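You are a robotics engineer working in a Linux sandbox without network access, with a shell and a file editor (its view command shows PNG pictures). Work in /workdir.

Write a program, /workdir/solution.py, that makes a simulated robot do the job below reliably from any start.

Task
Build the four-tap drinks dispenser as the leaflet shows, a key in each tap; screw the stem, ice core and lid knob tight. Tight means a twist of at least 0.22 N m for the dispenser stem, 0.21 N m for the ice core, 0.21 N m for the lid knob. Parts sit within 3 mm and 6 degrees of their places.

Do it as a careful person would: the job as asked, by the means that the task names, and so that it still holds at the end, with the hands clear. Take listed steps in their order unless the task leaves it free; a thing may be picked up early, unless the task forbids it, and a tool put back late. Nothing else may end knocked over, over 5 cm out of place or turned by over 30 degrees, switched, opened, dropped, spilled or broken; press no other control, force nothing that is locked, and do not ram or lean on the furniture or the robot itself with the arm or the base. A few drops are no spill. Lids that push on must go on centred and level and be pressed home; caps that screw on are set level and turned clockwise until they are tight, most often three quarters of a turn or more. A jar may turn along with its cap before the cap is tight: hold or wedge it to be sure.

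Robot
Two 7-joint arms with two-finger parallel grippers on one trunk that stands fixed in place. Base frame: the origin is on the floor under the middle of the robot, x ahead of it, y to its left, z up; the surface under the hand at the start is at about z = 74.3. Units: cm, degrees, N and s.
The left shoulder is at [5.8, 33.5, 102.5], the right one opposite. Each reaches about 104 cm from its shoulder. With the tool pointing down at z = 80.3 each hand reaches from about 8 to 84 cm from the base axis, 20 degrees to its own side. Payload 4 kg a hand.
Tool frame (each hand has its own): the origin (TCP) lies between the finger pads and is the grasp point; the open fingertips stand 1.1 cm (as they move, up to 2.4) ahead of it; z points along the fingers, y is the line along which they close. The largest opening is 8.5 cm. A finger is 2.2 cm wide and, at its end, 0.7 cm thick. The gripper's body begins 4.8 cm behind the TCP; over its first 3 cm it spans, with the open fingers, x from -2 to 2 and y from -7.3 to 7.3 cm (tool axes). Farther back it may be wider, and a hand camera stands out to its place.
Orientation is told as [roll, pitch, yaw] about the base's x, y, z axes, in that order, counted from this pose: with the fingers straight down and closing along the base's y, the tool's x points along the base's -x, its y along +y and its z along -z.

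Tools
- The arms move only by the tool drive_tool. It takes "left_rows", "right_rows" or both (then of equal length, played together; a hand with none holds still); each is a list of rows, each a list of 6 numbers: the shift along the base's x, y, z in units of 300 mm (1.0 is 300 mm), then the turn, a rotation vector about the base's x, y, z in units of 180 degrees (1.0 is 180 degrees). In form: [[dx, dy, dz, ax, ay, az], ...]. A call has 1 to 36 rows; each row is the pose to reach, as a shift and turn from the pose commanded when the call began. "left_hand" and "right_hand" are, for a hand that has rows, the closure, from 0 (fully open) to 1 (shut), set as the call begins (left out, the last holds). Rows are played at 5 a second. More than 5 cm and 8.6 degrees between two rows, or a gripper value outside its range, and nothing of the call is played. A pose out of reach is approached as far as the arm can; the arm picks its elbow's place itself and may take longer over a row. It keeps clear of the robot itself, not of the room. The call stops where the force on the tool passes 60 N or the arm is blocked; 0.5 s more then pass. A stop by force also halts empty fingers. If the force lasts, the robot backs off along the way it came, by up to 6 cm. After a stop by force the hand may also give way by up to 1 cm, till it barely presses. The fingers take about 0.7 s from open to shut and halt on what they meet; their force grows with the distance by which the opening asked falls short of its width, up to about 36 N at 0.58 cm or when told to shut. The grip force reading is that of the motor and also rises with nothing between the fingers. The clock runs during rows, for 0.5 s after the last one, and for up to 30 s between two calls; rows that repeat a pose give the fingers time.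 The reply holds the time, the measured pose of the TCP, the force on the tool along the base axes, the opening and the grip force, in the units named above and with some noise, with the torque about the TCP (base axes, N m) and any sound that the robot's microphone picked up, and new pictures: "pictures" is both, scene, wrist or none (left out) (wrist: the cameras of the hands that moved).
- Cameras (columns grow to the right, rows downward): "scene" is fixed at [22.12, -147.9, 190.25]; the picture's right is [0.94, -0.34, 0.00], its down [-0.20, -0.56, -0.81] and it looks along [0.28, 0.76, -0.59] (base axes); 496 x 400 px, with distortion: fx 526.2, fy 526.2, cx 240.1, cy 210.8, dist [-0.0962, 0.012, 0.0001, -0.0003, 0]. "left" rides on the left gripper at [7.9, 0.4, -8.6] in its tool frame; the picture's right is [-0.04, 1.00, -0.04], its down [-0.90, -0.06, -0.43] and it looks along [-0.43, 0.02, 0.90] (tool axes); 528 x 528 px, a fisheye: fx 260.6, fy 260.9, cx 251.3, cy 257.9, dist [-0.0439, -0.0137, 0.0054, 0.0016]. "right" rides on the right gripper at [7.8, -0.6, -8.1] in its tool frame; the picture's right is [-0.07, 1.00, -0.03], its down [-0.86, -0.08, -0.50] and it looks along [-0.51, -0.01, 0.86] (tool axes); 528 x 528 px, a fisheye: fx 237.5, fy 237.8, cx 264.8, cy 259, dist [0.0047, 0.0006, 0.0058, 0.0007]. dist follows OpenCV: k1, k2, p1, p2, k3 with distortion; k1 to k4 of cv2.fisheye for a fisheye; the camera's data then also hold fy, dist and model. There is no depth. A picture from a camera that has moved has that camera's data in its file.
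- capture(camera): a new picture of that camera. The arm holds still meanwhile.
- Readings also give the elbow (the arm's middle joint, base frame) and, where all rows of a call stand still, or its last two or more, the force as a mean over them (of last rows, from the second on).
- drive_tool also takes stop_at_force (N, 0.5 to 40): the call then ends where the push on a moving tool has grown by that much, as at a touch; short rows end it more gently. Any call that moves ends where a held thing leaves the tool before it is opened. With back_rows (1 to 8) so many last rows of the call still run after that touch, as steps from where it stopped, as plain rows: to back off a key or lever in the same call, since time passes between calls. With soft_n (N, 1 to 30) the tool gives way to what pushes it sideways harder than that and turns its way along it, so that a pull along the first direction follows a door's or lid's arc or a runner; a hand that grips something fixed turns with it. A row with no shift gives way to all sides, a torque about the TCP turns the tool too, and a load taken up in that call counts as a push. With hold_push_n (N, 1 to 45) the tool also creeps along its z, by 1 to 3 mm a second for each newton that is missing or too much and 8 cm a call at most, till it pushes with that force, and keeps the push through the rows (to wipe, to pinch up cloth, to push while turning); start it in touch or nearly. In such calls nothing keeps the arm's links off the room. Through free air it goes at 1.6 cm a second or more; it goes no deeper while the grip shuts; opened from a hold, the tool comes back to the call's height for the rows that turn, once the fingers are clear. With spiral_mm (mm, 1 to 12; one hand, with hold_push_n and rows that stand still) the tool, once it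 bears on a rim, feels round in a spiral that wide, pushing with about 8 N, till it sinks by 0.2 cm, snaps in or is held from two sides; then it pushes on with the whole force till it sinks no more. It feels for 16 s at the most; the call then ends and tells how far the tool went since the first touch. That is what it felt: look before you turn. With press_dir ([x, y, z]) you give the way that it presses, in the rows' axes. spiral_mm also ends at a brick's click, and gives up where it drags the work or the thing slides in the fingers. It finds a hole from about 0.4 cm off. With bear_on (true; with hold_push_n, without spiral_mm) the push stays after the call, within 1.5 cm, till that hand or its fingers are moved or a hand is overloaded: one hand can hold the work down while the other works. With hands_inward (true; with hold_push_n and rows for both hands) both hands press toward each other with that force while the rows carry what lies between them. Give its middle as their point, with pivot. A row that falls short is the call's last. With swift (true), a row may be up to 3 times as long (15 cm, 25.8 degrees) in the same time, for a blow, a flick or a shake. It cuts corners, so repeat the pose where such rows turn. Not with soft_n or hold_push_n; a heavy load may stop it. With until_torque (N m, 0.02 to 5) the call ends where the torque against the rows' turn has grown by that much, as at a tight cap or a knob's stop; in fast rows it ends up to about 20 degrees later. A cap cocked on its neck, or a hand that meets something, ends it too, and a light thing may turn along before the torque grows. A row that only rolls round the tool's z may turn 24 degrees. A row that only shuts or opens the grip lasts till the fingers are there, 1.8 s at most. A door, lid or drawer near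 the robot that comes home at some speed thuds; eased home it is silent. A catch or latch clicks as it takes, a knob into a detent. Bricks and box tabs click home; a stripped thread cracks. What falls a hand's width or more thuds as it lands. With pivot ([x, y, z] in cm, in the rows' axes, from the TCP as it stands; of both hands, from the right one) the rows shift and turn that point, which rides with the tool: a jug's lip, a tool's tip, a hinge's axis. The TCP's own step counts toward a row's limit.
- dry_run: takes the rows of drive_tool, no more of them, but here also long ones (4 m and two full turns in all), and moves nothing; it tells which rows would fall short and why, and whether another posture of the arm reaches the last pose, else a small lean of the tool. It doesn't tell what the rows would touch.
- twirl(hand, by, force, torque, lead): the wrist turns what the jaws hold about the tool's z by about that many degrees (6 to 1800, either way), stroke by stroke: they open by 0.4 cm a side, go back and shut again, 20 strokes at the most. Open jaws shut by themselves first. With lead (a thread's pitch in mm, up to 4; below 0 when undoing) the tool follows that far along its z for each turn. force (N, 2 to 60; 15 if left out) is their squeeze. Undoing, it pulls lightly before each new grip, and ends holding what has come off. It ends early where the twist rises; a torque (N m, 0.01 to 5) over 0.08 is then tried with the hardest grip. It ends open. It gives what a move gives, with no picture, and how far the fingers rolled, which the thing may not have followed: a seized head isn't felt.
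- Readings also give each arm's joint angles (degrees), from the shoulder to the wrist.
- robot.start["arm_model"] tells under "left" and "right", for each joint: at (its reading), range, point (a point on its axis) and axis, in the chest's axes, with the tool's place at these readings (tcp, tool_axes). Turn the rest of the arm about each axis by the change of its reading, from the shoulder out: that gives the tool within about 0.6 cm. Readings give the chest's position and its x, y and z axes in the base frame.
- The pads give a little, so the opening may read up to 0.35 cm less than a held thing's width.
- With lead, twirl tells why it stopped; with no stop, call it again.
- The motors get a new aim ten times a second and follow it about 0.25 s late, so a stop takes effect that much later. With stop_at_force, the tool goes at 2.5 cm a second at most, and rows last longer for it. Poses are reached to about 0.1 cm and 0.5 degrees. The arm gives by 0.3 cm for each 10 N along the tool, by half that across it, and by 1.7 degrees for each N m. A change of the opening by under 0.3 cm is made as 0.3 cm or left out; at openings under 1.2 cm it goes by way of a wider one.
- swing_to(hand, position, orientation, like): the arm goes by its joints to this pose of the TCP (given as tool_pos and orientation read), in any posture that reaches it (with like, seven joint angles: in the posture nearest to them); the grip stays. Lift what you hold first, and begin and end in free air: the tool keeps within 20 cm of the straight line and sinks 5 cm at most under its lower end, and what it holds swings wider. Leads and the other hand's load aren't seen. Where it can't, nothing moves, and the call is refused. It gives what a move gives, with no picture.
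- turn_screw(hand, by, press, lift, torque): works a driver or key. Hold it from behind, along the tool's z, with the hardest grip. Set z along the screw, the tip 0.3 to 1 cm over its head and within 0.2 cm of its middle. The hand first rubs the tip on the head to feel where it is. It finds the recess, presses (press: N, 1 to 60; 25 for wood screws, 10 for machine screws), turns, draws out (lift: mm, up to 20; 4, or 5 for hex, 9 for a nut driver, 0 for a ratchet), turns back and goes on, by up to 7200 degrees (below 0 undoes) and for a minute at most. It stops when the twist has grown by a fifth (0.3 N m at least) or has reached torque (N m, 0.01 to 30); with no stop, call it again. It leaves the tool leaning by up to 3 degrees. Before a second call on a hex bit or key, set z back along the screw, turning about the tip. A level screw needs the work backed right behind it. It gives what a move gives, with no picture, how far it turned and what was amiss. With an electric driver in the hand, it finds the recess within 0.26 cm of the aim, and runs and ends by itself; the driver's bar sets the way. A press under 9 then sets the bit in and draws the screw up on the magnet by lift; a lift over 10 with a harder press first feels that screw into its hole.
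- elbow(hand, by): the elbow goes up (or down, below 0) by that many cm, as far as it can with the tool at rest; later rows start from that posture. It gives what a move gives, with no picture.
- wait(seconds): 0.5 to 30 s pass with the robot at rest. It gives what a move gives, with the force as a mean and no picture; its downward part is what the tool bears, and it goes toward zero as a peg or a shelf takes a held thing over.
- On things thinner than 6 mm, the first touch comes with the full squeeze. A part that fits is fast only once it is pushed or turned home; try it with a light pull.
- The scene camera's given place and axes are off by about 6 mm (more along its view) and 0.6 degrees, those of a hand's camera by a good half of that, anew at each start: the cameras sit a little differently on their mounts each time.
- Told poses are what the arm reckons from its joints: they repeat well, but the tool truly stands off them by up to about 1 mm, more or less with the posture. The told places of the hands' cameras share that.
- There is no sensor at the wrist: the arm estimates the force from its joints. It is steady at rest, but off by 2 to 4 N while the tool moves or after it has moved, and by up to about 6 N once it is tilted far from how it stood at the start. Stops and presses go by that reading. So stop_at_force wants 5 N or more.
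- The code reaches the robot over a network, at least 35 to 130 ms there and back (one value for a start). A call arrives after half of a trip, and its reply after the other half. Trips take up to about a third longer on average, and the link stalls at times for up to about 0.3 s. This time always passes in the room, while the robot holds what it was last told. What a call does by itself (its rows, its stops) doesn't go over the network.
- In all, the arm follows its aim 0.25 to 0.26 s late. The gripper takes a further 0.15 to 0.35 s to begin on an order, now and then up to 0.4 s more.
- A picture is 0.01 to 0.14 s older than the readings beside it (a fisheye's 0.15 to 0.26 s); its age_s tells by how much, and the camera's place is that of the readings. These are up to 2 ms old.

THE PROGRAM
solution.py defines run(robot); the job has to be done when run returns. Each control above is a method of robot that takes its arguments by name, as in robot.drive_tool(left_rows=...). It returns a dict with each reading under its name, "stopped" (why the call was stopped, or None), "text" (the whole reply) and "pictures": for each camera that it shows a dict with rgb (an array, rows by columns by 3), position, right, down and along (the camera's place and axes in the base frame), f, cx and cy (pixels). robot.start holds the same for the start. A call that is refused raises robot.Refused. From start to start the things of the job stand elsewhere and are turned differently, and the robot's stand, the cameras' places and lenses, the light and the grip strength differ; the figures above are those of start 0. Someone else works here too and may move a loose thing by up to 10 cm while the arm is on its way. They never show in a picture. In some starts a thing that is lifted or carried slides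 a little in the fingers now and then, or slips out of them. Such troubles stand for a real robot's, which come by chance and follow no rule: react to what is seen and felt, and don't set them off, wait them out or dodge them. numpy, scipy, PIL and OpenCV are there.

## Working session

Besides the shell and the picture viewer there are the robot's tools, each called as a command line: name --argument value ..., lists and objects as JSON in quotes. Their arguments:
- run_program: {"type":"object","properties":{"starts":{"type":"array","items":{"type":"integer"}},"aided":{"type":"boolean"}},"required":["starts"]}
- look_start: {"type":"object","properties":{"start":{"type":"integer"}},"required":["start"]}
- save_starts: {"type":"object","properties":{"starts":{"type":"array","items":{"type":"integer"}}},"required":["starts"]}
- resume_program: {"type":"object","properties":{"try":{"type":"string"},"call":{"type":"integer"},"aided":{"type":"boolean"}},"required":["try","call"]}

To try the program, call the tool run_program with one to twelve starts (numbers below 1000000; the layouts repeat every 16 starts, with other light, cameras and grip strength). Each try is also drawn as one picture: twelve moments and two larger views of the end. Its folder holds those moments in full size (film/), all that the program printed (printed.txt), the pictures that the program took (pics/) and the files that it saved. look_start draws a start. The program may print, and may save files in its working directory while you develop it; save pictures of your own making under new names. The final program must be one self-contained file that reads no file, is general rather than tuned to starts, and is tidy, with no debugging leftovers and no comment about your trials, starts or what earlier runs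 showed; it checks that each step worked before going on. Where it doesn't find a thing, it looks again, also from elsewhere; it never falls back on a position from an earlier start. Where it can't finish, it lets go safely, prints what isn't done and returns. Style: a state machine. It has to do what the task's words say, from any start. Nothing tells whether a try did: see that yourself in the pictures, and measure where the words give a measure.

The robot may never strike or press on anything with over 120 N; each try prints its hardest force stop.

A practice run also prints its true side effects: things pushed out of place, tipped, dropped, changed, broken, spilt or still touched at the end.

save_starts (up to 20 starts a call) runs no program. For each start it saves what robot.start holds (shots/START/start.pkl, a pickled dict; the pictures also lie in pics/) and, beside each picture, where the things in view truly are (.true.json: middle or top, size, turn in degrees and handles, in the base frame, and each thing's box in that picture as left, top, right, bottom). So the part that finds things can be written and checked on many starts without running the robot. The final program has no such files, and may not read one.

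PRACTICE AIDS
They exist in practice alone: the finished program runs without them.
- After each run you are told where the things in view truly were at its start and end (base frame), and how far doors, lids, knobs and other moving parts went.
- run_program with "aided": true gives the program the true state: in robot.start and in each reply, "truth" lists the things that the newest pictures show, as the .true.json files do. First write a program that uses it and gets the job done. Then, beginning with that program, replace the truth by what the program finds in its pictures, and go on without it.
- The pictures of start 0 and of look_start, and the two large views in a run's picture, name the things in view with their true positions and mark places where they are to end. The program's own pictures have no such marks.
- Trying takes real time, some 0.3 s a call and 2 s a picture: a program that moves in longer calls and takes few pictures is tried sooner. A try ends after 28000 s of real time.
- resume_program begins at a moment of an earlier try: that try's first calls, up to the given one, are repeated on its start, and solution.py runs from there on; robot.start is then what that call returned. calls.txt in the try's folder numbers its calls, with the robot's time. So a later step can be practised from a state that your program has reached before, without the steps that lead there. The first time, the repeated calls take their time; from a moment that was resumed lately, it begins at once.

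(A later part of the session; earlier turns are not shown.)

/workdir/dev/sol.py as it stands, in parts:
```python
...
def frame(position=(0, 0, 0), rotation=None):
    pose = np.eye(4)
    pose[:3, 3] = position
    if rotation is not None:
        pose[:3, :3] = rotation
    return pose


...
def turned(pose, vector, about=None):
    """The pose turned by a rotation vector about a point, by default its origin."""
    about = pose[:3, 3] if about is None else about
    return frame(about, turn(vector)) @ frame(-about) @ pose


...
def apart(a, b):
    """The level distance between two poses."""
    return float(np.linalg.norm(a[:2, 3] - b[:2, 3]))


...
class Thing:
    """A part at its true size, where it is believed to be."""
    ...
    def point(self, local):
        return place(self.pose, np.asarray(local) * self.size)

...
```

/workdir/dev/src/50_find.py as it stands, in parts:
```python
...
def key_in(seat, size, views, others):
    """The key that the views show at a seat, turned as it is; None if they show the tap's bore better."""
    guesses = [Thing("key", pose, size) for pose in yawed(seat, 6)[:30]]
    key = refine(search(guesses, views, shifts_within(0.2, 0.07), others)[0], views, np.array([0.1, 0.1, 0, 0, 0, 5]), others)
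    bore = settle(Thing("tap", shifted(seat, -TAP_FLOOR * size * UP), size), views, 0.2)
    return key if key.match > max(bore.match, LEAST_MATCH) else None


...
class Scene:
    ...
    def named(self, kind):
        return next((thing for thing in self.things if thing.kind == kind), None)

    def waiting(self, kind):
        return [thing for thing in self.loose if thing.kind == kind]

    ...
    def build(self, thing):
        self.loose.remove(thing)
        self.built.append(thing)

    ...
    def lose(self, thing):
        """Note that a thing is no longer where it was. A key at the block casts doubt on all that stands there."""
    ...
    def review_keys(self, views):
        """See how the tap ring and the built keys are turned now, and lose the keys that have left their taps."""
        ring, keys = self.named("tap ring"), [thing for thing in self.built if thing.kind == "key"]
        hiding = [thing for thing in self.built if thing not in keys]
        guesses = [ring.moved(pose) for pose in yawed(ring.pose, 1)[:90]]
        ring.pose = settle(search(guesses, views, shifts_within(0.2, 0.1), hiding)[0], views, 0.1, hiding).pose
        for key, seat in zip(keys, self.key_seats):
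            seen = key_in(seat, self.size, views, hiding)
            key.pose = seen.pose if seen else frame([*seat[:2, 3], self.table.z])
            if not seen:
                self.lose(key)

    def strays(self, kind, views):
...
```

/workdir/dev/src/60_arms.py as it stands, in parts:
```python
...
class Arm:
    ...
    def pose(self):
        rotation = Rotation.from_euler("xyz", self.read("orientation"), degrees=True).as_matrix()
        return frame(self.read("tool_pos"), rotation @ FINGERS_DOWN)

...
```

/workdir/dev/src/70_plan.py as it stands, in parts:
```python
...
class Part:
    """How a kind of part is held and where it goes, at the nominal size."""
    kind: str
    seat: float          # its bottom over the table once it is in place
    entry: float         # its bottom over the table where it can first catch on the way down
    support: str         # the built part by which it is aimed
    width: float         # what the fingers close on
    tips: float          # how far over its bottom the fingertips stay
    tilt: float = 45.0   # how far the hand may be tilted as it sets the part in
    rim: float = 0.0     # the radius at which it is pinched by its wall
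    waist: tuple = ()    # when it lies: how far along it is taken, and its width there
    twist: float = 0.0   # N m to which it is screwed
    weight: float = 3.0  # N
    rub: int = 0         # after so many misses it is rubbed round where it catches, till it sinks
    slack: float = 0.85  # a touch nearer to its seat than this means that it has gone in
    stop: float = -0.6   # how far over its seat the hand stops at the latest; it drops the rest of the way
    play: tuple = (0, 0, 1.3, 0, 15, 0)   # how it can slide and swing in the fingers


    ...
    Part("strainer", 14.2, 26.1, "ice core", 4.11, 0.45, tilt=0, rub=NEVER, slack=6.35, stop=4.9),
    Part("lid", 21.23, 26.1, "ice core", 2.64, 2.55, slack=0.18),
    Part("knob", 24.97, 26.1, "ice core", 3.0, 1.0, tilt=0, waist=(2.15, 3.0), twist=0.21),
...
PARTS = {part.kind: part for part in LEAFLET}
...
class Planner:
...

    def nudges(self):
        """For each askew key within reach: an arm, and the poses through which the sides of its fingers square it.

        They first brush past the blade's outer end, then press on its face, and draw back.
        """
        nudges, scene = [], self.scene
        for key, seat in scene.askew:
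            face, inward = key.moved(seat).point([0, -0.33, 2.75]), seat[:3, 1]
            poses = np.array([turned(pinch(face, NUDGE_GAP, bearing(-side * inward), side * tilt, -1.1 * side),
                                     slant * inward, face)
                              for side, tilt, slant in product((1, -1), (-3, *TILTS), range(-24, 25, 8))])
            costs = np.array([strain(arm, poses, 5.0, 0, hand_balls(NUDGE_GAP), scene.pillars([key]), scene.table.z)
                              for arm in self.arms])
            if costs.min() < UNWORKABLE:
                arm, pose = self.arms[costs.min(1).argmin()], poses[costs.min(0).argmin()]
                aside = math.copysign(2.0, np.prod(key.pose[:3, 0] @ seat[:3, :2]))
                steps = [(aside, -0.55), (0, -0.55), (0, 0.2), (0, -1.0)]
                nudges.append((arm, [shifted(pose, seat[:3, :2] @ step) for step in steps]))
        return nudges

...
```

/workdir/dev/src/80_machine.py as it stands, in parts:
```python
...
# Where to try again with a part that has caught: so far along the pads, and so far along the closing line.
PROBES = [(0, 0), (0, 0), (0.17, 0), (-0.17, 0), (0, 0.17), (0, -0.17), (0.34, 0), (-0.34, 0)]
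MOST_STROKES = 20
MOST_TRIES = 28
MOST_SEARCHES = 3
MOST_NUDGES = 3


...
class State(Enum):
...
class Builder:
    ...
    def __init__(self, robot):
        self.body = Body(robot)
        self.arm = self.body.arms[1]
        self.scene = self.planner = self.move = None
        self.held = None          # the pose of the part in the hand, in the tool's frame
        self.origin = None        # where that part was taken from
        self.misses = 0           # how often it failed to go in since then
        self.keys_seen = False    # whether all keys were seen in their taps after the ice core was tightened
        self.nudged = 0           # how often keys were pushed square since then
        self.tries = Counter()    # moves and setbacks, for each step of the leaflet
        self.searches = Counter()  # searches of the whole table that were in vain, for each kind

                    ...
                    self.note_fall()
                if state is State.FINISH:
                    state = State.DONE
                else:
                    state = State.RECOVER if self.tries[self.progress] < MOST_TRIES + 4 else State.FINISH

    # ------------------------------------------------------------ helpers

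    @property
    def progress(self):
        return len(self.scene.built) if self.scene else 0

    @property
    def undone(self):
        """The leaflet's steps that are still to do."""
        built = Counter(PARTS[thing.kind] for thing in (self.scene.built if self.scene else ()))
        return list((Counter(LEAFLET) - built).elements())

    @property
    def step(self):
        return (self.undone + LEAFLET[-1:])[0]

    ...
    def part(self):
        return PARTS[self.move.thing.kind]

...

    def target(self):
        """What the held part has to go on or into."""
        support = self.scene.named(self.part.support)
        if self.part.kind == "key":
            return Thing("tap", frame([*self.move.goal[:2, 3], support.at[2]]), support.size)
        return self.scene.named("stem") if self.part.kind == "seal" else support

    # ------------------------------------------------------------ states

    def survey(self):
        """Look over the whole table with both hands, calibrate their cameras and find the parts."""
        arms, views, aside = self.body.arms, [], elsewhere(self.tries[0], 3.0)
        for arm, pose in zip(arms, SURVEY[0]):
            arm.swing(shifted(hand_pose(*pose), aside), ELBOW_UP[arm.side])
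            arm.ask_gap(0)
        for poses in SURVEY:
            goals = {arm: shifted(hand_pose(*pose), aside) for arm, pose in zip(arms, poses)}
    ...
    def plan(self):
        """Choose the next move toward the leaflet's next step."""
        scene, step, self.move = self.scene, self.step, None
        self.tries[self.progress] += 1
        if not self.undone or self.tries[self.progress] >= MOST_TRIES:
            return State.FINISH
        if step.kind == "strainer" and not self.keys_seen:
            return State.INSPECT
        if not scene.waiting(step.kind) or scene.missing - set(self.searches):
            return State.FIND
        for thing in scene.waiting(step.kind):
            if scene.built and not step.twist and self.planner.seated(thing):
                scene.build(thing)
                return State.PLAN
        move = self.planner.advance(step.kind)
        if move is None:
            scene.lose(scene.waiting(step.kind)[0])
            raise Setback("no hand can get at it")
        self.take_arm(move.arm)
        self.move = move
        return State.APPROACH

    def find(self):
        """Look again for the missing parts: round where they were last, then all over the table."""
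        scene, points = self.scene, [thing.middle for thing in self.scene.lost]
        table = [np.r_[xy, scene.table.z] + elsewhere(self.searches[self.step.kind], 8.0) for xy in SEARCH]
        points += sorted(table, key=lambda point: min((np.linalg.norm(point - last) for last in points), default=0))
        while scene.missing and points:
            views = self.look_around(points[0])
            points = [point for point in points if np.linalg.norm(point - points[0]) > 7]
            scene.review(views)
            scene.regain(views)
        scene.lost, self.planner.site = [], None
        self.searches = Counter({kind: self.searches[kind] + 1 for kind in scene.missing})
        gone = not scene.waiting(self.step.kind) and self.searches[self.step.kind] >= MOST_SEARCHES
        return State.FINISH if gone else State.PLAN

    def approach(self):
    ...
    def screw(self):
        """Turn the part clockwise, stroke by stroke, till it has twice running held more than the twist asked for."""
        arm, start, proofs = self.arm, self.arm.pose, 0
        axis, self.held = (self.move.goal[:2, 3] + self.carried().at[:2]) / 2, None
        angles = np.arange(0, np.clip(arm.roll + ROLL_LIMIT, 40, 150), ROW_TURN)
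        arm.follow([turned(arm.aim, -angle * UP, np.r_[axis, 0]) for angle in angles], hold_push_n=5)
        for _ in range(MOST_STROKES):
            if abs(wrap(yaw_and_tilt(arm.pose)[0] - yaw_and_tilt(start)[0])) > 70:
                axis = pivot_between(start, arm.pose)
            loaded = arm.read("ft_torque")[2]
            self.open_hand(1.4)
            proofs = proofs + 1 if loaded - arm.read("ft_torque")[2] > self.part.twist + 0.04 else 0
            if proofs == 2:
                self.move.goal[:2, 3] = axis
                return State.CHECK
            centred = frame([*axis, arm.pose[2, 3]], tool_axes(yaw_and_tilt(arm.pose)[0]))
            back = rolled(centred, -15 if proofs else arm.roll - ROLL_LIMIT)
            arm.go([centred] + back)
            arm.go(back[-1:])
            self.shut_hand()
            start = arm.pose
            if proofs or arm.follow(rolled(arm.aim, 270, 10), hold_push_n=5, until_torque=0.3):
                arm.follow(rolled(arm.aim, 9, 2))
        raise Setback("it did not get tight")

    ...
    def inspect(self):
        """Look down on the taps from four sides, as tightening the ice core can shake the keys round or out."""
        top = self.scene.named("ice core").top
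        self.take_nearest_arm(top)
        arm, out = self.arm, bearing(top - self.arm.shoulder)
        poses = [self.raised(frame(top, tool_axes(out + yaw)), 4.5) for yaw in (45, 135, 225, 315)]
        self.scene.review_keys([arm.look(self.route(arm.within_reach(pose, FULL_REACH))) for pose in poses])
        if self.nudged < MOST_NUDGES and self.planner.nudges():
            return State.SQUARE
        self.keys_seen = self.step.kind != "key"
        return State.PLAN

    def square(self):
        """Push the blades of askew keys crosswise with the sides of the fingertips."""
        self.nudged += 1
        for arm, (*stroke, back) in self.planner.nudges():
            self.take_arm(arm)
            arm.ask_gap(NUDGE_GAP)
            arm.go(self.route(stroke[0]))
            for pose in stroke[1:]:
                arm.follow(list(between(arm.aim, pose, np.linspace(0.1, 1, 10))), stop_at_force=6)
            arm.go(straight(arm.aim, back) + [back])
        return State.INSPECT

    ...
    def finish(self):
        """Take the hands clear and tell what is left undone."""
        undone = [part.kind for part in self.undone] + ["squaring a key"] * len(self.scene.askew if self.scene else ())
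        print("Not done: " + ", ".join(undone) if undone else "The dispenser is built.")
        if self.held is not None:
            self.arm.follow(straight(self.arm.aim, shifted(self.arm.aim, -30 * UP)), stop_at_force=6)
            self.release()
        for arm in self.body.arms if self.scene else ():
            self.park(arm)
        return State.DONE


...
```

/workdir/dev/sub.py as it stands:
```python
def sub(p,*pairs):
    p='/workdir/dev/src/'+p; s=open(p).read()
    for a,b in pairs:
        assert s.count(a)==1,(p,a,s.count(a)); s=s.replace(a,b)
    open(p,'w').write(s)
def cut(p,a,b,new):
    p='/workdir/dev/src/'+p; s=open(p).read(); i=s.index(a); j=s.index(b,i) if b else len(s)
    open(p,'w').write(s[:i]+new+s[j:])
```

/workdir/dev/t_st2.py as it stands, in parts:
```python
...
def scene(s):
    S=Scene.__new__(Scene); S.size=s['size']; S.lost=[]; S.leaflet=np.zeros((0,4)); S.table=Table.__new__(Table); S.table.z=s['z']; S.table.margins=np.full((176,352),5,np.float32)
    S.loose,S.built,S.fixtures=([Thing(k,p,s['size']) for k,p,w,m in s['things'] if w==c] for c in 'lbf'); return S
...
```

```bash
cd /workdir/dev; python - <<'E'
from sub import *
sub('50_find.py',
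('''    @property
    def askew(self):
        """The built keys that do not stand crosswise, each with its seat."""
        return [(key, seat) for key in self.built if key.kind == "key" for seat in self.key_seats
                if apart(key.pose, seat) < 1 and abs(key.pose[:3, 0] @ seat[:3, 1]) > 0.075]
''','''    def askew(self, limit):
        """The built keys that are more than so many degrees from crosswise, each with its seat."""
        return [(key, seat) for key in self.built if key.kind == "key" for seat in self.key_seats
                if apart(key.pose, seat) < 1 and abs(key.pose[:3, 0] @ seat[:3, 1]) > math.radians(limit)]
'''),
('''        """See how the tap ring and the built keys are turned now, and lose the keys that have left their taps."""
        ring, keys = self.named("tap ring"), [thing for thing in self.built if thing.kind == "key"]
        hiding = [thing for thing in self.built if thing not in keys]
''','''        """See how the tap ring is turned now, which of its taps have a key, and how these are turned."""
        ring, hiding = self.named("tap ring"), [thing for thing in self.built if thing.kind != "key"]
'''),
('''        for key, seat in zip(keys, self.key_seats):
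            seen = key_in(seat, self.size, views, hiding)
            key.pose = seen.pose if seen else frame([*seat[:2, 3], self.table.z])
            if not seen:
                self.lose(key)
''','''        self.built = list(hiding)
        for seat in self.key_seats:
            if key := key_in(seat, self.size, views, hiding):
                self.built.append(key)
            else:
                self.lost.append(Thing("key", frame([*seat[:2, 3], self.table.z]), self.size))
'''))
sub('70_plan.py',
('''    slack: float = 0.85 ''','''    offers: int = 8      # after so many misses it is put back and taken anew
    slack: float = 0.85 '''),
('2.64, 2.55, slack=0.18)','2.64, 2.55, offers=2, slack=0.18)'),
('''    def nudges(self):
        """For each askew key within reach: an arm,''','''    def nudges(self, askew):
        """For each askew key within reach: an arm,'''),
('for key, seat in scene.askew:','for key, seat in askew:'))
sub('80_machine.py',
('(0.17, 0), (-0.17, 0), (0, 0.17), (0, -0.17), (0.34, 0), (-0.34, 0)]','(-0.17, 0), (0, 0.17), (0.17, 0), (0, -0.17), (-0.34, 0), (0.34, 0)]'),
('MOST_NUDGES = 3\n','''# How many degrees a key may seem askew before it is pushed square, round by round.
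ASKEW_LIMITS = (3.0, 4.5, 6.0, 6.0)
'''),
('''        self.keys_seen = False    # whether all keys were seen in their taps after the ice core was tightened
        self.nudged = 0           # how often keys were pushed square since then
''','''        self.shaken = False       # whether a part has been tightened since all keys were seen in their taps
        self.nudged = 0           # how often keys were pushed square since that tightening
'''),
('''        if not self.undone or self.tries[self.progress] >= MOST_TRIES:
            return State.FINISH
        if step.kind == "strainer" and not self.keys_seen:
            return State.INSPECT
''','''        if self.tries[self.progress] >= MOST_TRIES or not (self.undone or self.shaken):
            return State.FINISH
        if self.shaken and step.kind != "key":
            return State.INSPECT
'''),
('''        gone = not scene.waiting(self.step.kind) and self.searches[self.step.kind] >= MOST_SEARCHES
        return State.FINISH if gone else State.PLAN
''','''        if scene.waiting(self.step.kind):
            return State.PLAN
        if self.searches[self.step.kind] >= MOST_SEARCHES:
            return State.FINISH
        return State.INSPECT if self.shaken else State.PLAN
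'''),
('''        angles = np.arange(0, np.clip(arm.roll''','''        self.shaken, self.nudged = PARTS["key"] not in self.undone, 0
        angles = np.arange(0, np.clip(arm.roll'''),
('''as tightening the ice core can shake the keys round or out."""
        top = self.scene.named("ice core").top
''','''as tightening a part can shake the keys round or out."""
        top = max((thing.top for thing in self.scene.built), key=lambda point: point[2])
'''),
('''        if self.nudged < MOST_NUDGES and self.planner.nudges():
            return State.SQUARE
        self.keys_seen = self.step.kind != "key"
''','''        if self.nudges():
            return State.SQUARE
        self.shaken = self.step.kind == "key"
'''),
('''        self.nudged += 1
        for arm, (*stroke, back) in self.planner.nudges():
''','''        nudges, self.nudged = self.nudges(), self.nudged + 1
        for arm, (*stroke, back) in nudges:
'''),
('''    # ------------------------------------------------------------ states
''','''    def nudges(self):
        """The strokes of the next round of pushing keys square."""
        rounds_left = self.nudged < len(ASKEW_LIMITS)
        return self.planner.nudges(self.scene.askew(ASKEW_LIMITS[self.nudged])) if rounds_left else []

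    # ------------------------------------------------------------ states
'''),
('''        undone = [part.kind for part in self.undone] + ["squaring a key"] * len(self.scene.askew if self.scene else ())
''','''        askew = self.scene.askew(ASKEW_LIMITS[-1]) if self.scene else []
        undone = [part.kind for part in self.undone] + ["squaring a key"] * len(askew)
'''))
E
cat src/60_arms.py
```

```text
# ---------------------------------------------------------------- the arms

UPPER_ARM, FOREARM = 42.1, 31.4
EASY_REACH, FULL_REACH = 69.0, 72.0
EASY_BURDEN, FULL_BURDEN = 33.0, 36.2
ROLL_LIMIT = 150.0
ROW_SHIFT, ROW_TURN, ROW_ROLL, ROWS_A_CALL = 4.4, 7.8, 22.0, 36


def yaw_and_tilt(pose):
    """A tool pose's yaw, and the level rotation vector by which it is tilted before that."""
    rotation = pose[:3, :3] @ FINGERS_DOWN
    yaw = math.degrees(math.atan2(rotation[1, 0] - rotation[0, 1], rotation[0, 0] + rotation[1, 1]))
    return yaw, turn_vector(turn(-UP * yaw) @ rotation)


def wrist_of(poses):
    return poses[..., :3, 3] - WRIST_BACK * poses[..., :3, 2]


def between(start, goal, shares, spin=None):
    """Poses on the way from start to goal: the wrist goes straight and a held part stays upright."""
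    (yaw, tilt), (end_yaw, end_tilt) = yaw_and_tilt(start), yaw_and_tilt(goal)
    spin = wrap(end_yaw - yaw) if spin is None else spin
    shares = np.asarray(shares, float)[:, None]
    poses = np.tile(np.eye(4), (len(shares), 1, 1))
    poses[:, :3, :3] = turn(UP * (yaw + spin * shares)) @ turn(tilt + (end_tilt - tilt) * shares) @ FINGERS_DOWN
    poses[:, :3, 3] = wrist_of(start) + (wrist_of(goal) - wrist_of(start)) * shares + WRIST_BACK * poses[:, :3, 2]
    poses[:, 2, 3] = start[2, 3] + (goal[2, 3] - start[2, 3]) * shares[:, 0]
    return poses


def eased(way):
    """Rows' poses that gather speed and lose it again along a way, a function from shares to poses."""
    shares = np.linspace(0, 1, 61)
    probe = way(shares)
    shift = np.linalg.norm(np.diff(probe[:, :3, 3], axis=0), axis=1)
    angle = np.linalg.norm(turn_vector(probe[1:, :3, :3] @ probe[:-1, :3, :3].transpose(0, 2, 1)), axis=1)
    lengths, speeds = np.r_[0, np.cumsum(np.maximum(shift / ROW_SHIFT, angle / ROW_TURN))], []
    while sum(speeds) < lengths[-1] - 0.004:
        count = len(speeds) + 1
        speeds = [min(1.0, 0.22 + 0.39 * min(k, count - 1 - k)) for k in range(count)]
    return list(way(np.interp(np.cumsum(speeds) * lengths[-1] / sum(speeds), lengths, shares))) if speeds else []


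def straight(*poses):
    """Rows' poses from the first of the poses through all the others."""
    return [row for start, goal in zip(poses, poses[1:]) for row in eased(partial(between, start, goal))]


def rolled(pose, angle, step=ROW_ROLL):
    """Rows' poses that roll the tool round its z."""
    return [turned(pose, a * pose[:3, 2]) for a in np.linspace(0, angle, int(abs(angle) / step) + 2)[1:]]


def arch(heights):
    """The lowest curve without a dip that lies over all the heights."""
    curve = np.array(heights)
    for i, j in combinations(range(len(heights)), 2):
        curve[i:j + 1] = np.maximum(curve[i:j + 1], np.linspace(heights[i], heights[j], j - i + 1))
    return curve


class Body:
    """The robot, with its latest readings."""

    def __init__(self, robot):
        self.robot, self.reply = robot, robot.start
        self.arms = [Arm(self, "left"), Arm(self, "right")]

    def call(self, control, **arguments):
        try:
            self.reply = getattr(self.robot, control)(**arguments)
        except self.robot.Refused as refusal:
            raise Setback(f"{control} was refused: {refusal}") from refusal
        return self.reply["stopped"]

    def play(self, paths, pictures="none", **options):
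        """Take arms through lists of poses, together. Returns why they stopped early, if they did."""
        count = max(len(path) for path in paths.values())
        paths = {arm: path + [path[-1]] * (count - len(path)) for arm, path in paths.items()}
        for first in range(0, count, ROWS_A_CALL):
            last = min(first + ROWS_A_CALL, count)
            for arm, path in paths.items():
                options[f"{arm.side}_hand"] = arm.closure
                options[f"{arm.side}_rows"] = [arm.row(pose) for pose in path[first:last]]
            stopped = self.call("drive_tool", pictures=pictures if last == count else "none", **options)
            for arm, path in paths.items():
                arm.track(arm.pose if stopped else path[last - 1])
            if stopped and "left the tool" in stopped:
                raise Slipped("it slipped out of the fingers")
            if stopped:
                return stopped
        return None


class Arm:
    """One arm with its gripper and camera."""

    def __init__(self, body, side):
        self.body, self.side = body, side
        self.outward = 1 if side == "left" else -1
        self.shoulder = np.add(body.reply["chest position"], body.reply["arm_model"][side]["point"][1])
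        self.mount = np.zeros(6)
        self.closure = 0.0
        self.aim = self.pose
        self.last_view = None

    def read(self, name):
        return np.array(self.body.reply[f"{self.side}_{name}"], float)

    @property
    def pose(self):
        rotation = Rotation.from_euler("xyz", self.read("orientation"), degrees=True).as_matrix()
        return frame(self.read("tool_pos"), rotation @ FINGERS_DOWN)

    @property
    def gap(self):
        return round(float(np.clip(self.read("finger_gap"), 0, FULL_GAP)), 2)

    @property
    def roll(self):
        """How far the last joint stands from its middle, anticlockwise as seen from above."""
        return -self.outward * self.read("joint angles")[6]

    @property
    def twisted(self):
        """Whether the shoulder has wound itself toward the end of its range."""
        yaw, pitch = self.read("joint angles")[:2]
        return abs(yaw) > (110 if pitch > 12 else 50)

    def row(self, pose):
        """A pose as a shift and a turn from the one that the arm was last told."""
        return np.r_[(pose - self.aim)[:3, 3] / 30, turn_vector(pose[:3, :3] @ self.aim[:3, :3].T) / 180].tolist()

    def track(self, told):
        """Keep the aim between the pose told and the one measured, which friction puts a little off."""
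        strayed = np.linalg.norm((self.pose - told)[:3, 3]) > 0.15
        self.aim = between(told, self.pose, [1.0 if strayed else 0.5])[0]

    def ask_gap(self, gap):
        self.closure = float(np.clip(1 - gap / FULL_GAP, 0, 1))

    def posture(self, poses):
        """With the elbow up: the wrist's distance, the forearm's direction, and the wrist's bend and roll."""
        span = wrist_of(poses) - self.shoulder
        reach = np.linalg.norm(span, axis=-1)
        cosine = (FOREARM ** 2 + reach ** 2 - UPPER_ARM ** 2) / (2 * FOREARM * reach)
        slope = np.arcsin(span[..., 2] / reach) - np.arccos(np.clip(cosine, -1, 1))
        forearm = unit(span * [1, 1, 0]) * np.cos(slope)[..., None] + UP * np.sin(slope)[..., None]
        bend = np.degrees(np.arccos(np.clip((forearm * poses[..., :3, 2]).sum(-1), -1, 1)))
        roll = np.degrees(np.arctan2(poses[..., 1, 0], poses[..., 0, 0]) - np.arctan2(span[..., 1], span[..., 0]))
        return reach, forearm, bend, wrap(roll + 12 * self.outward)

    def burden(self, poses, weight):
        """The torque in N m that the shoulder bears with a weight in the hand."""
        wrist = wrist_of(poses)
        joints = (wrist - FOREARM * self.posture(poses)[1], wrist, poses[..., :3, 3])
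        levers = [np.linalg.norm((joint - self.shoulder)[..., :2], axis=-1) / 100 for joint in joints]
        return 19.4 * levers[0] + 19.5 * levers[1] + (10.8 + weight) * levers[2]

    def spin_to(self, goal):
        """The change of yaw to the goal that stays within the wrist's range."""
        joints = self.read("joint angles")
        roll = self.roll - self.outward * joints[4] * math.cos(math.radians(joints[5]))
        rough = self.posture(goal)[3] - roll
        return rough + wrap(yaw_and_tilt(goal)[0] - yaw_and_tilt(self.pose)[0] - rough)

    def within_reach(self, poses, reach):
        """The poses, drawn level toward the shoulder where the wrist would be farther off than this."""
        span, poses = wrist_of(poses) - self.shoulder, poses.copy()
        beyond = np.hypot(span[..., :1], span[..., 1:2]) - np.sqrt(reach ** 2 - span[..., 2:] ** 2)
        poses[..., :2, 3] -= unit(span[..., :2]) * np.maximum(beyond, 0)
        return poses

    def route(self, goal, balls, pillars, margin=2.0):
        """Rows' poses that rise, cross over everything on the way and come straight down on the goal."""
        start, shares = self.aim, np.linspace(0, 1, 41)
        level = partial(between, start, goal, spin=self.spin_to(goal))
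        heights = level(shares)[:, 2, 3]

        def across(at):
            poses = level(at)
            poses[:, 2, 3] = np.interp(at, shares, heights)
            return self.within_reach(poses, FULL_REACH + 0.5)

        for _ in range(2):
            heights = arch(heights + np.maximum(lift_needed(across(shares), balls, pillars, margin), 0))
        first, last = across([0, 1])
        return straight(start, first) + eased(across) + straight(last, goal) + [goal]

    def swing(self, pose, joints):
        """Go to a pose by the joints, in the posture nearest to the given one."""
        orientation = Rotation.from_matrix(pose[:3, :3] @ FINGERS_DOWN).as_euler("xyz", degrees=True)
        self.body.call("swing_to", hand=self.side, position=pose[:3, 3].tolist(), orientation=orientation.tolist(),
                       like=joints)
        self.aim = self.pose

    def follow(self, path, **options):
        return self.body.play({self: path}, **options)

    def stay(self, rows, **options):
        return self.follow([self.aim] * rows, **options)

    def view(self):
        """The picture that came with the latest call."""
        self.last_view = View(self.body.reply["pictures"][self.side], self.side, self.pose, self.gap, self.mount)
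        return self.last_view

    def go(self, path, **options):
        """Follow a path through free air."""
        if stopped := self.follow(path, **options):
            raise Setback(f"the {self.side} arm was stopped: {stopped}")

    def look(self, path):
        """Follow a path through free air and take a picture at its end."""
        self.go(path + path[-1:], pictures="wrist")
        return self.view()
```

```bash
cd /workdir/dev; python - <<'E'
from sub import *
sub('50_find.py',('''        self.built = list(hiding)
''','''        self.built, self.lost = list(hiding), [thing for thing in self.lost if thing.kind != "key"]
'''))
sub('80_machine.py',
('''        self.shaken, self.nudged = PARTS["key"] not in self.undone, 0
''',''),
('''            scene.build(thing)
        return State.PLAN

    def inspect''','''            scene.build(thing)
            if self.part.twist and PARTS["key"] not in self.undone:
                self.shaken, self.nudged = True, 0
        return State.PLAN

    def inspect'''))
E
./build.sh dev; cat build.sh; python -c "import sol"
```

```text
#!/bin/sh
# build.sh: dev/sol.py only; build.sh dev ['stem,key' [n]]: solution.py with harness (drops n of these kinds); build.sh final: clean solution.py
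cd /workdir && cat dev/src/*.py > dev/sol.py
[ "$1" = dev ] && cat dev/sol.py dev/harness.py > solution.py && echo "_DROPS, _NDROPS = '$2'.split(','), ${3:-99}" >> solution.py
[ "$1" = final ] && cp dev/sol.py solution.py
python -m py_compile dev/sol.py; rm -rf dev/__pycache__
```

run_program --starts '[49,51,53,55,57,59,61,63,56,58]'

```text
start 49: the program ran to its end; ended at 904 s after 283 calls; force stops 0; side effects: none; picture: runs/043_start49/film.png
truly, at the start (base frame, cm): dispenser foot middle [67.6, -15.4, 77.2], turned -114.0 degrees; drip pan middle [80.2, 8.4, 75.1], turned -107.0 degrees; drip grid middle [77.3, -29.6, 75.5], turned -92.0 degrees; tap ring middle [63.2, 21.5, 76.2], turned -39.0 degrees; tap key middle [55.8, -26.4, 76.6], turned -33.0 degrees; tap key middle [56.5, -30.8, 76.6], turned -75.0 degrees; tap key middle [57.3, -35.2, 76.6], turned -147.0 degrees; tap key middle [58.1, -39.6, 76.6], turned 35.0 degrees; rubber seal middle [53.6, -0.9, 75.7], turned -86.0 degrees; glass globe middle [88.5, 25.6, 78.6], turned -67.0 degrees; strainer ring middle [60.9, -54.1, 75.1], turned -74.0 degrees; dispenser lid middle [77.5, -51.6, 76.3], turned -92.0 degrees; dispenser stem middle [64.3, 4.9, 80.3], turned -93.0 degrees; ice core middle [67.2, -41.3, 80.5], turned -65.0 degrees; lid knob middle [63.6, -29.5, 75.9], turned -88.0 degrees; key block middle [56.9, -33.0, 75.2], turned -80.0 degrees
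truly, at the end (base frame, cm): drip pan middle [61.0, -13.0, 76.7], turned -122.0 degrees; drip grid middle [61.0, -12.9, 77.4], turned -76.0 degrees; tap ring middle [61.1, -13.0, 86.2], turned -18.0 degrees; tap key middle [58.9, -19.7, 88.2], turned -18.0 degrees; tap key middle [63.2, -6.2, 88.2], turned -17.0 degrees; tap key middle [67.8, -15.1, 88.2], turned -108.0 degrees; tap key middle [54.3, -10.8, 88.2], turned 72.0 degrees; rubber seal middle [60.9, -13.0, 88.3], turned -106.0 degrees; glass globe middle [61.0, -13.0, 92.8], turned -101.0 degrees; strainer ring middle [60.9, -13.0, 89.9], turned -29.0 degrees; dispenser lid middle [61.0, -12.9, 98.4], turned -66.0 degrees; dispenser stem middle [61.0, -13.0, 84.6], turned 53.0 degrees; ice core middle [61.0, -13.0, 95.3], turned 85.0 degrees; lid knob middle [61.0, -13.0, 101.9], turned 73.0 degrees
The dispenser is built.

start 51: the program ran to its end; ended at 1270 s after 397 calls; force stops 0; side effects: none; picture: runs/043_start51/film.png
truly, at the start (base frame, cm): dispenser foot middle [72.2, -22.4, 76.4], turned -59.0 degrees; drip pan middle [85.5, -1.6, 74.5], turned -67.0 degrees; drip grid middle [76.8, -42.6, 74.9], turned -104.0 degrees; tap ring middle [66.3, 19.2, 75.5], turned -74.0 degrees; tap key middle [56.3, -37.2, 75.9], turned 65.0 degrees; tap key middle [55.7, -41.3, 75.9], turned -26.0 degrees; tap key middle [55.2, -45.5, 75.9], turned 173.0 degrees; tap key middle [54.6, -49.6, 75.9], turned 24.0 degrees; rubber seal middle [60.6, -3.7, 75.0], turned 52.0 degrees; glass globe middle [91.6, 18.7, 77.7], turned -140.0 degrees; strainer ring middle [57.8, -57.5, 74.5], turned -86.0 degrees; dispenser lid middle [74.6, -61.4, 75.6], turned -102.0 degrees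; dispenser stem middle [68.9, -4.8, 79.4], turned -139.0 degrees; ice core middle [63.9, -47.6, 79.6], turned -120.0 degrees; lid knob middle [63.2, -40.1, 75.3], turned -104.0 degrees; key block middle [55.4, -43.4, 74.6], turned -98.0 degrees
truly, at the end (base frame, cm): drip pan middle [65.2, -23.1, 76.0], turned -85.0 degrees; drip grid middle [65.2, -23.0, 76.6], turned -94.0 degrees; tap ring middle [65.2, -23.1, 84.9], turned -100.0 degrees; tap key middle [71.7, -24.3, 86.7], turned 80.0 degrees; tap key middle [66.3, -16.6, 86.7], turned -8.0 degrees; tap key middle [64.0, -29.7, 86.7], turned 170.0 degrees; tap key middle [58.7, -22.0, 86.7], turned 81.0 degrees; rubber seal middle [65.1, -23.1, 86.9], turned 26.0 degrees; glass globe middle [65.1, -23.2, 91.0], turned 177.0 degrees; strainer ring middle [65.2, -23.1, 88.3], turned -62.0 degrees; dispenser lid middle [65.2, -23.1, 96.2], turned -54.0 degrees; dispenser stem middle [65.1, -23.1, 83.4], turned -180.0 degrees; ice core middle [65.1, -23.1, 93.4], turned -156.0 degrees; lid knob middle [65.1, -23.1, 99.5], turned -169.0 degrees; key block middle [55.4, -43.5, 74.6], turned -98.0 degrees
The dispenser is built.

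start 53: the program ran to its end; ended at 977 s after 321 calls; force stops 0; side effects: none; picture: runs/043_start53/film.png
truly, at the start (base frame, cm): dispenser foot middle [75.6, -14.2, 76.5], turned -90.0 degrees; drip pan middle [80.4, 3.4, 74.5], turned -102.0 degrees; drip grid middle [72.1, -35.5, 74.9], turned -71.0 degrees; tap ring middle [67.3, 15.4, 75.5], turned -67.0 degrees; tap key middle [50.9, -30.7, 75.9], turned -79.0 degrees; tap key middle [50.6, -35.0, 75.9], turned -1.0 degrees; tap key middle [50.3, -39.3, 75.9], turned -157.0 degrees; tap key middle [49.9, -43.6, 75.9], turned 95.0 degrees; rubber seal middle [62.2, -16.0, 75.1], turned -69.0 degrees; glass globe middle [91.3, 17.2, 77.8], turned -89.0 degrees; strainer ring middle [49.6, -55.0, 74.5], turned -142.0 degrees; dispenser lid middle [74.7, -53.9, 75.6], turned -84.0 degrees; dispenser stem middle [58.5, 4.8, 79.5], turned -122.0 degrees; ice core middle [58.4, -41.3, 79.7], turned -91.0 degrees; lid knob middle [58.0, -22.1, 75.2], turned -94.0 degrees; key block middle [50.4, -37.1, 74.6], turned -94.0 degrees
truly, at the end (base frame, cm): drip pan middle [57.9, -3.2, 76.0], turned -134.0 degrees; drip grid middle [58.0, -3.0, 76.7], turned -47.0 degrees; tap ring middle [58.0, -3.1, 85.2], turned -113.0 degrees; tap key middle [64.3, -5.8, 87.2], turned -114.0 degrees; tap key middle [55.3, -9.4, 87.2], turned -24.0 degrees; tap key middle [51.7, -0.4, 87.2], turned -113.0 degrees; tap key middle [60.7, 3.2, 87.2], turned 157.0 degrees; rubber seal middle [58.0, -3.1, 87.3], turned -78.0 degrees; glass globe middle [58.0, -3.1, 91.6], turned -156.0 degrees; strainer ring middle [58.0, -3.0, 88.8], turned -86.0 degrees; dispenser lid middle [58.0, -3.2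, 97.0], turned -35.0 degrees; dispenser stem middle [58.0, -3.1, 83.7], turned -151.0 degrees; ice core middle [58.0, -3.1, 94.0], turned -120.0 degrees; lid knob middle [58.0, -3.1, 100.4], turned -13.0 degrees
The dispenser is built.

start 55: the program ran to its end; ended at 1199 s after 368 calls; force stops 0; side effects: none; picture: runs/043_start55/film.png
truly, at the start (base frame, cm): dispenser foot middle [70.7, -12.2, 77.5], turned -86.0 degrees; drip pan middle [76.2, 5.4, 75.6], turned -79.0 degrees; drip grid middle [65.4, 23.0, 76.0], turned -98.0 degrees; tap ring middle [76.9, -29.8, 76.6], turned -59.0 degrees; tap key middle [57.3, -20.9, 77.0], turned 100.0 degrees; tap key middle [58.0, -25.1, 77.0], turned 107.0 degrees; tap key middle [58.7, -29.3, 77.0], turned -14.0 degrees; tap key middle [59.5, -33.6, 77.0], turned -63.0 degrees; rubber seal middle [58.1, -2.6, 76.1], turned 59.0 degrees; glass globe middle [84.8, 27.5, 78.9], turned -74.0 degrees; strainer ring middle [54.9, -44.5, 75.6], turned -58.0 degrees; dispenser lid middle [78.2, -46.4, 76.7], turned -92.0 degrees; dispenser stem middle [62.6, 9.7, 80.6], turned -94.0 degrees; ice core middle [65.2, -37.2, 80.8], turned -125.0 degrees; lid knob middle [65.9, -24.0, 76.3], turned -88.0 degrees; seal rest middle [58.3, -2.2, 75.3], turned -124.0 degrees
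truly, at the end (base frame, cm): drip pan middle [58.0, -61.0, 77.1], turned -142.0 degrees; drip grid middle [58.1, -60.9, 77.8], turned -140.0 degrees; tap ring middle [58.0, -60.9, 86.2], turned -84.0 degrees; tap key middle [58.7, -67.7, 88.1], turned 9.0 degrees; tap key middle [57.3, -54.1, 88.1], turned 7.0 degrees; tap key middle [51.2, -61.7, 88.1], turned -83.0 degrees; glass globe middle [58.0, -60.8, 92.5], turned -169.0 degrees; strainer ring middle [58.1, -60.9, 89.7], turned -72.0 degrees; dispenser lid middle [58.0, -60.9, 97.9], turned -109.0 degrees; dispenser stem middle [58.0, -60.9, 84.7], turned 127.0 degrees; lid knob middle [58.0, -60.9, 101.3], turned -18.0 degrees
The dispenser is built.

start 57: the program ran to its end; ended at 851 s after 275 calls; force stops 0; side effects: none; picture: runs/043_start57/film.png
truly, at the start (base frame, cm): dispenser foot middle [74.4, -22.0, 77.3], turned -91.0 degrees; drip pan middle [82.2, 2.7, 75.2], turned -69.0 degrees; drip grid middle [71.3, -60.8, 75.6], turned -101.0 degrees; tap ring middle [67.9, 13.9, 76.3], turned -52.0 degrees; tap key middle [51.1, -31.7, 76.7], turned 82.0 degrees; tap key middle [50.2, -36.1, 76.7], turned 3.0 degrees; tap key middle [49.2, -40.5, 76.7], turned -153.0 degrees; tap key middle [48.3, -44.8, 76.7], turned 175.0 degrees; rubber seal middle [60.2, -15.6, 75.8], turned 65.0 degrees; glass globe middle [84.9, 23.0, 78.7], turned -84.0 degrees; strainer ring middle [55.7, -57.4, 75.2], turned -145.0 degrees; dispenser lid middle [68.8, -40.9, 76.4], turned -108.0 degrees; dispenser stem middle [65.3, -1.1, 80.4], turned -108.0 degrees; ice core middle [55.1, -48.7, 80.6], turned -94.0 degrees; lid knob middle [50.7, -26.0, 76.0], turned -57.0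 degrees; key block middle [49.7, -38.3, 75.3], turned -102.0 degrees
truly, at the end (base frame, cm): drip pan middle [64.9, -29.1, 76.8], turned -99.0 degrees; drip grid middle [65.0, -29.0, 77.5], turned -76.0 degrees; tap ring middle [65.0, -29.1, 86.3], turned -98.0 degrees; tap key middle [72.0, -30.1, 88.3], turned 81.0 degrees; tap key middle [64.0, -36.1, 88.3], turned -8.0 degrees; tap key middle [58.0, -28.1, 88.3], turned -99.0 degrees; tap key middle [66.0, -22.1, 88.3], turned 171.0 degrees; rubber seal middle [64.9, -29.1, 88.4], turned 40.0 degrees; glass globe middle [65.0, -29.0, 92.9], turned -124.0 degrees; strainer ring middle [65.0, -29.0, 90.0], turned -120.0 degrees; dispenser lid middle [64.9, -29.0, 98.4], turned -101.0 degrees; dispenser stem middle [65.0, -29.0, 84.7], turned 100.0 degrees; ice core middle [65.0, -29.0, 95.3], turned 111.0 degrees; lid knob middle [65.0, -29.0, 101.9], turned 53.0 degrees; key block middle [49.7, -38.3, 75.3], turned -102.0 degrees
The dispenser is built.

start 59: the program ran to its end; ended at 1217 s after 384 calls; force stops 0; side effects: none; picture: runs/043_start59/film.png
truly, at the start (base frame, cm): dispenser foot middle [70.2, -11.1, 77.1], turned -98.0 degrees; drip pan middle [75.9, -31.0, 75.2], turned -84.0 degrees; drip grid middle [74.1, 4.7, 75.5], turned -112.0 degrees; tap ring middle [67.3, 27.8, 76.2], turned -15.0 degrees; tap key middle [50.4, -28.8, 76.6], turned 171.0 degrees; tap key middle [51.2, -32.9, 76.6], turned -22.0 degrees; tap key middle [52.0, -37.1, 76.6], turned 106.0 degrees; tap key middle [52.8, -41.2, 76.6], turned -135.0 degrees; rubber seal middle [57.6, -7.6, 75.8], turned 114.0 degrees; glass globe middle [90.7, 18.6, 78.4], turned -113.0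 degrees; strainer ring middle [63.1, -57.5, 75.2], turned -83.0 degrees; dispenser lid middle [76.0, -47.1, 76.3], turned -79.0 degrees; dispenser stem middle [63.3, -0.5, 80.1], turned -78.0 degrees; ice core middle [60.0, -43.0, 80.3], turned -59.0 degrees; lid knob middle [53.4, -15.6, 75.9], turned -81.0 degrees; seal rest middle [57.7, -7.8, 75.0], turned -70.0 degrees
truly, at the end (base frame, cm): drip pan middle [64.9, -23.0, 76.7], turned -66.0 degrees; drip grid middle [65.0, -23.1, 77.3], turned -128.0 degrees; tap ring middle [65.0, -23.0, 85.7], turned -41.0 degrees; tap key middle [59.9, -18.7, 87.6], turned -131.0 degrees; tap key middle [60.6, -28.1, 87.6], turned -40.0 degrees; tap key middle [69.4, -18.0, 87.6], turned 142.0 degrees; tap key middle [70.0, -27.5, 87.6], turned -131.0 degrees; rubber seal middle [65.0, -23.1, 87.7], turned 91.0 degrees; glass globe middle [64.9, -23.1, 91.9], turned -151.0 degrees; strainer ring middle [65.0, -23.0, 89.2], turned -60.0 degrees; dispenser lid middle [65.0, -23.0, 97.2], turned -54.0 degrees; dispenser stem middle [65.0, -23.0, 84.1], turned 46.0 degrees; ice core middle [65.0, -23.0, 94.3], turned 46.0 degrees; lid knob middle [65.0, -23.0, 100.5], turned 103.0 degrees
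Not done: squaring a key

start 61: the program ran to its end; ended at 1230 s after 376 calls; force stops 0; side effects: none; picture: runs/043_start61/film.png
truly, at the start (base frame, cm): dispenser foot middle [65.3, -27.9, 75.9], turned -84.0 degrees; drip pan middle [80.5, -10.5, 73.8], turned -96.0 degrees; drip grid middle [70.8, -52.1, 74.2], turned -93.0 degrees; tap ring middle [67.1, 7.6, 74.9], turned -39.0 degrees; tap key middle [47.5, -33.3, 75.3], turned 179.0 degrees; tap key middle [47.1, -37.7, 75.3], turned -150.0 degrees; tap key middle [46.7, -42.2, 75.3], turned -115.0 degrees; tap key middle [46.2, -46.7, 75.3], turned -157.0 degrees; rubber seal middle [54.4, -21.0, 74.5], turned 86.0 degrees; glass globe middle [89.7, 6.8, 77.3], turned -107.0 degrees; strainer ring middle [47.2, -57.8, 73.8], turned -92.0 degrees; dispenser lid middle [69.0, -69.4, 75.0], turned -115.0 degrees; dispenser stem middle [60.0, -7.9, 79.1], turned -104.0 degrees; ice core middle [53.0, -49.1, 79.3], turned -102.0 degrees; lid knob middle [56.6, -44.4, 74.6], turned -80.0 degrees; seal rest middle [54.1, -21.1, 73.6], turned -85.0 degrees
truly, at the end (base frame, cm): drip pan middle [65.0, -31.1, 75.4], turned -69.0 degrees; drip grid middle [65.0, -31.0, 76.1], turned -76.0 degrees; tap ring middle [65.0, -31.0, 85.0], turned -34.0 degrees; tap key middle [69.0, -25.1, 87.0], turned 147.0 degrees; tap key middle [61.0, -36.9, 87.0], turned 148.0 degrees; tap key middle [70.9, -35.0, 87.0], turned -124.0 degrees; tap key middle [59.1, -27.0, 87.0], turned -123.0 degrees; rubber seal middle [65.0, -31.0, 87.1], turned 66.0 degrees; glass globe middle [64.9, -31.1, 91.6], turned -143.0 degrees; strainer ring middle [64.9, -31.0, 88.7], turned -56.0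 degrees; dispenser lid middle [65.0, -31.1, 97.2], turned -98.0 degrees; dispenser stem middle [64.9, -31.0, 83.4], turned 144.0 degrees; ice core middle [64.9, -31.0, 94.1], turned 131.0 degrees; lid knob middle [64.9, -31.0, 100.8], turned 111.0 degrees; key block middle [46.9, -40.0, 73.9], turned -95.0 degrees
The dispenser is built.

start 63: the program ran to its end; ended at 890 s after 293 calls; force stops 0; side effects: none; picture: runs/043_start63/film.png
truly, at the start (base frame, cm): dispenser foot middle [64.4, -30.3, 76.7], turned -118.0 degrees; drip pan middle [75.1, -7.9, 74.8], turned -101.0 degrees; drip grid middle [67.4, -50.3, 75.2], turned -111.0 degrees; tap ring middle [66.3, 7.5, 75.8], turned -68.0 degrees; tap key middle [46.7, -39.5, 76.2], turned 32.0 degrees; tap key middle [45.9, -43.6, 76.2], turned -111.0 degrees; tap key middle [45.2, -47.7, 76.2], turned 3.0 degrees; tap key middle [44.5, -51.8, 76.2], turned -22.0 degrees; rubber seal middle [56.6, -14.7, 75.4], turned 68.0 degrees; glass globe middle [85.3, 9.9, 78.0], turned -73.0 degrees; strainer ring middle [49.8, -62.5, 74.8], turned -134.0 degrees; dispenser lid middle [64.2, -67.3, 75.9], turned -115.0 degrees; dispenser stem middle [56.6, -5.1, 79.7], turned -117.0 degrees; ice core middle [51.4, -53.3, 79.9], turned -110.0 degrees; lid knob middle [59.1, -41.0, 75.6], turned -83.0 degrees; key block middle [45.6, -45.6, 74.9], turned -100.0 degrees
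truly, at the end (base frame, cm): drip pan middle [65.1, -28.8, 76.3], turned -122.0 degrees; drip grid middle [65.1, -29.0, 76.9], turned -97.0 degrees; tap ring middle [65.1, -29.0, 85.2], turned -110.0 degrees; tap key middle [58.9, -26.7, 87.0], turned 70.0 degrees; tap key middle [71.4, -31.2, 87.0], turned -110.0 degrees; tap key middle [62.8, -35.2, 87.0], turned -19.0 degrees; rubber seal middle [65.1, -29.0, 87.2], turned 48.0 degrees; glass globe middle [65.2, -29.0, 91.3], turned -97.0 degrees; strainer ring middle [65.1, -28.8, 88.6], turned -106.0 degrees; dispenser lid middle [65.1, -29.0, 96.5], turned -96.0 degrees; dispenser stem middle [65.1, -28.9, 83.6], turned -63.0 degrees; ice core middle [65.1, -28.9, 93.6], turned -37.0 degrees; lid knob middle [65.1, -28.9, 99.8], turned -170.0 degrees; key block middle [45.6, -45.6, 74.9], turned -100.0 degrees
The dispenser is built.

start 56: the program ran to its end; ended at 1160 s after 358 calls; force stops 0; side effects: none; picture: runs/043_start56/film.png
truly, at the start (base frame, cm): dispenser foot middle [67.3, 0.7, 76.0], turned -98.0 degrees; drip pan middle [89.7, 20.7, 74.0], turned -83.0 degrees; drip grid middle [85.1, -16.3, 74.4], turned -54.0 degrees; tap ring middle [87.5, -34.6, 75.1], turned -16.0 degrees; tap key middle [60.5, -10.9, 75.5], turned -159.0 degrees; tap key middle [61.2, -15.2, 75.5], turned -59.0 degrees; tap key middle [61.9, -19.6, 75.5], turned 23.0 degrees; tap key middle [62.6, -23.9, 75.5], turned -173.0 degrees; rubber seal middle [54.9, 14.7, 74.6], turned 91.0 degrees; glass globe middle [75.0, 43.8, 77.4], turned -77.0 degrees; strainer ring middle [73.6, -38.6, 74.0], turned -77.0 degrees; dispenser lid middle [58.1, 33.9, 75.1], turned -52.0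 degrees; dispenser stem middle [59.5, 22.3, 79.2], turned -86.0 degrees; ice core middle [69.2, -23.6, 79.3], turned -96.0 degrees; lid knob middle [67.6, -11.3, 74.8], turned -75.0 degrees; seal rest middle [55.1, 14.6, 73.8], turned -97.0 degrees
truly, at the end (base frame, cm): drip pan middle [57.0, 2.0, 75.6], turned -143.0 degrees; drip grid middle [57.0, 2.1, 76.3], turned -15.0 degrees; tap ring middle [57.1, 2.0, 85.0], turned 19.0 degrees; tap key middle [59.3, -4.6, 86.9], turned -162.0 degrees; tap key middle [63.7, 4.3, 86.9], turned -71.0 degrees; tap key middle [50.4, -0.2, 86.9], turned 109.0 degrees; tap key middle [54.9, 8.7, 86.9], turned -163.0 degrees; glass globe middle [57.1, 2.1, 91.5], turned -132.0 degrees; strainer ring middle [57.1, 2.1, 88.6], turned -34.0 degrees; dispenser lid middle [57.1, 2.1, 97.0], turned -83.0 degrees; dispenser stem middle [57.0, 2.0, 83.4], turned 121.0 degrees; ice core middle [57.0, 2.0, 93.9], turned 101.0 degrees; lid knob middle [57.0, 2.0, 100.4], turned -93.0 degrees
The dispenser is built.

start 58: the program ran to its end; ended at 1041 s after 333 calls; force stops 0; side effects: none; picture: runs/043_start58/film.png
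truly, at the start (base frame, cm): dispenser foot middle [71.6, -12.6, 75.8], turned -107.0 degrees; drip pan middle [81.0, 3.2, 73.8], turned -91.0 degrees; drip grid middle [75.5, -34.8, 74.2], turned -99.0 degrees; tap ring middle [64.7, 21.2, 74.9], turned -72.0 degrees; tap key middle [56.3, -31.0, 75.2], turned -140.0 degrees; tap key middle [55.3, -35.1, 75.2], turned -1.0 degrees; tap key middle [54.4, -39.2, 75.2], turned 43.0 degrees; tap key middle [53.5, -43.3, 75.2], turned 102.0 degrees; rubber seal middle [54.8, -6.1, 74.5], turned 79.0 degrees; glass globe middle [84.2, 23.7, 77.1], turned -123.0 degrees; strainer ring middle [60.4, -57.7, 73.8], turned -54.0 degrees; dispenser lid middle [77.1, -54.2, 74.9], turned -94.0 degrees; dispenser stem middle [66.2, 1.0, 78.7], turned -119.0 degrees; ice core middle [64.8, -45.3, 78.9], turned -74.0 degrees; lid knob middle [61.3, -34.6, 74.6], turned -80.0 degrees; key block middle [54.9, -37.1, 73.9], turned -103.0 degrees
truly, at the end (base frame, cm): drip pan middle [64.1, -17.1, 75.3], turned -131.0 degrees; drip grid middle [64.0, -17.1, 76.0], turned -91.0 degrees; tap ring middle [64.0, -17.2, 84.3], turned -96.0 degrees; tap key middle [57.4, -16.5, 86.2], turned -96.0 degrees; tap key middle [63.3, -23.9, 86.2], turned -4.0 degrees; tap key middle [70.7, -17.9, 86.2], turned 83.0 degrees; tap key middle [64.7, -10.5, 86.2], turned 174.0 degrees; rubber seal middle [64.0, -17.0, 86.3], turned 56.0 degrees; glass globe middle [64.1, -17.1, 90.5], turned -162.0 degrees; strainer ring middle [63.9, -17.1, 87.7], turned -20.0 degrees; dispenser lid middle [64.1, -17.0, 95.7], turned -83.0 degrees; dispenser stem middle [64.0, -17.1, 82.8], turned 51.0 degrees; ice core middle [64.0, -17.1, 92.8], turned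 108.0 degrees; lid knob middle [64.0, -17.1, 99.0], turned 1.0 degrees
The dispenser is built.
```

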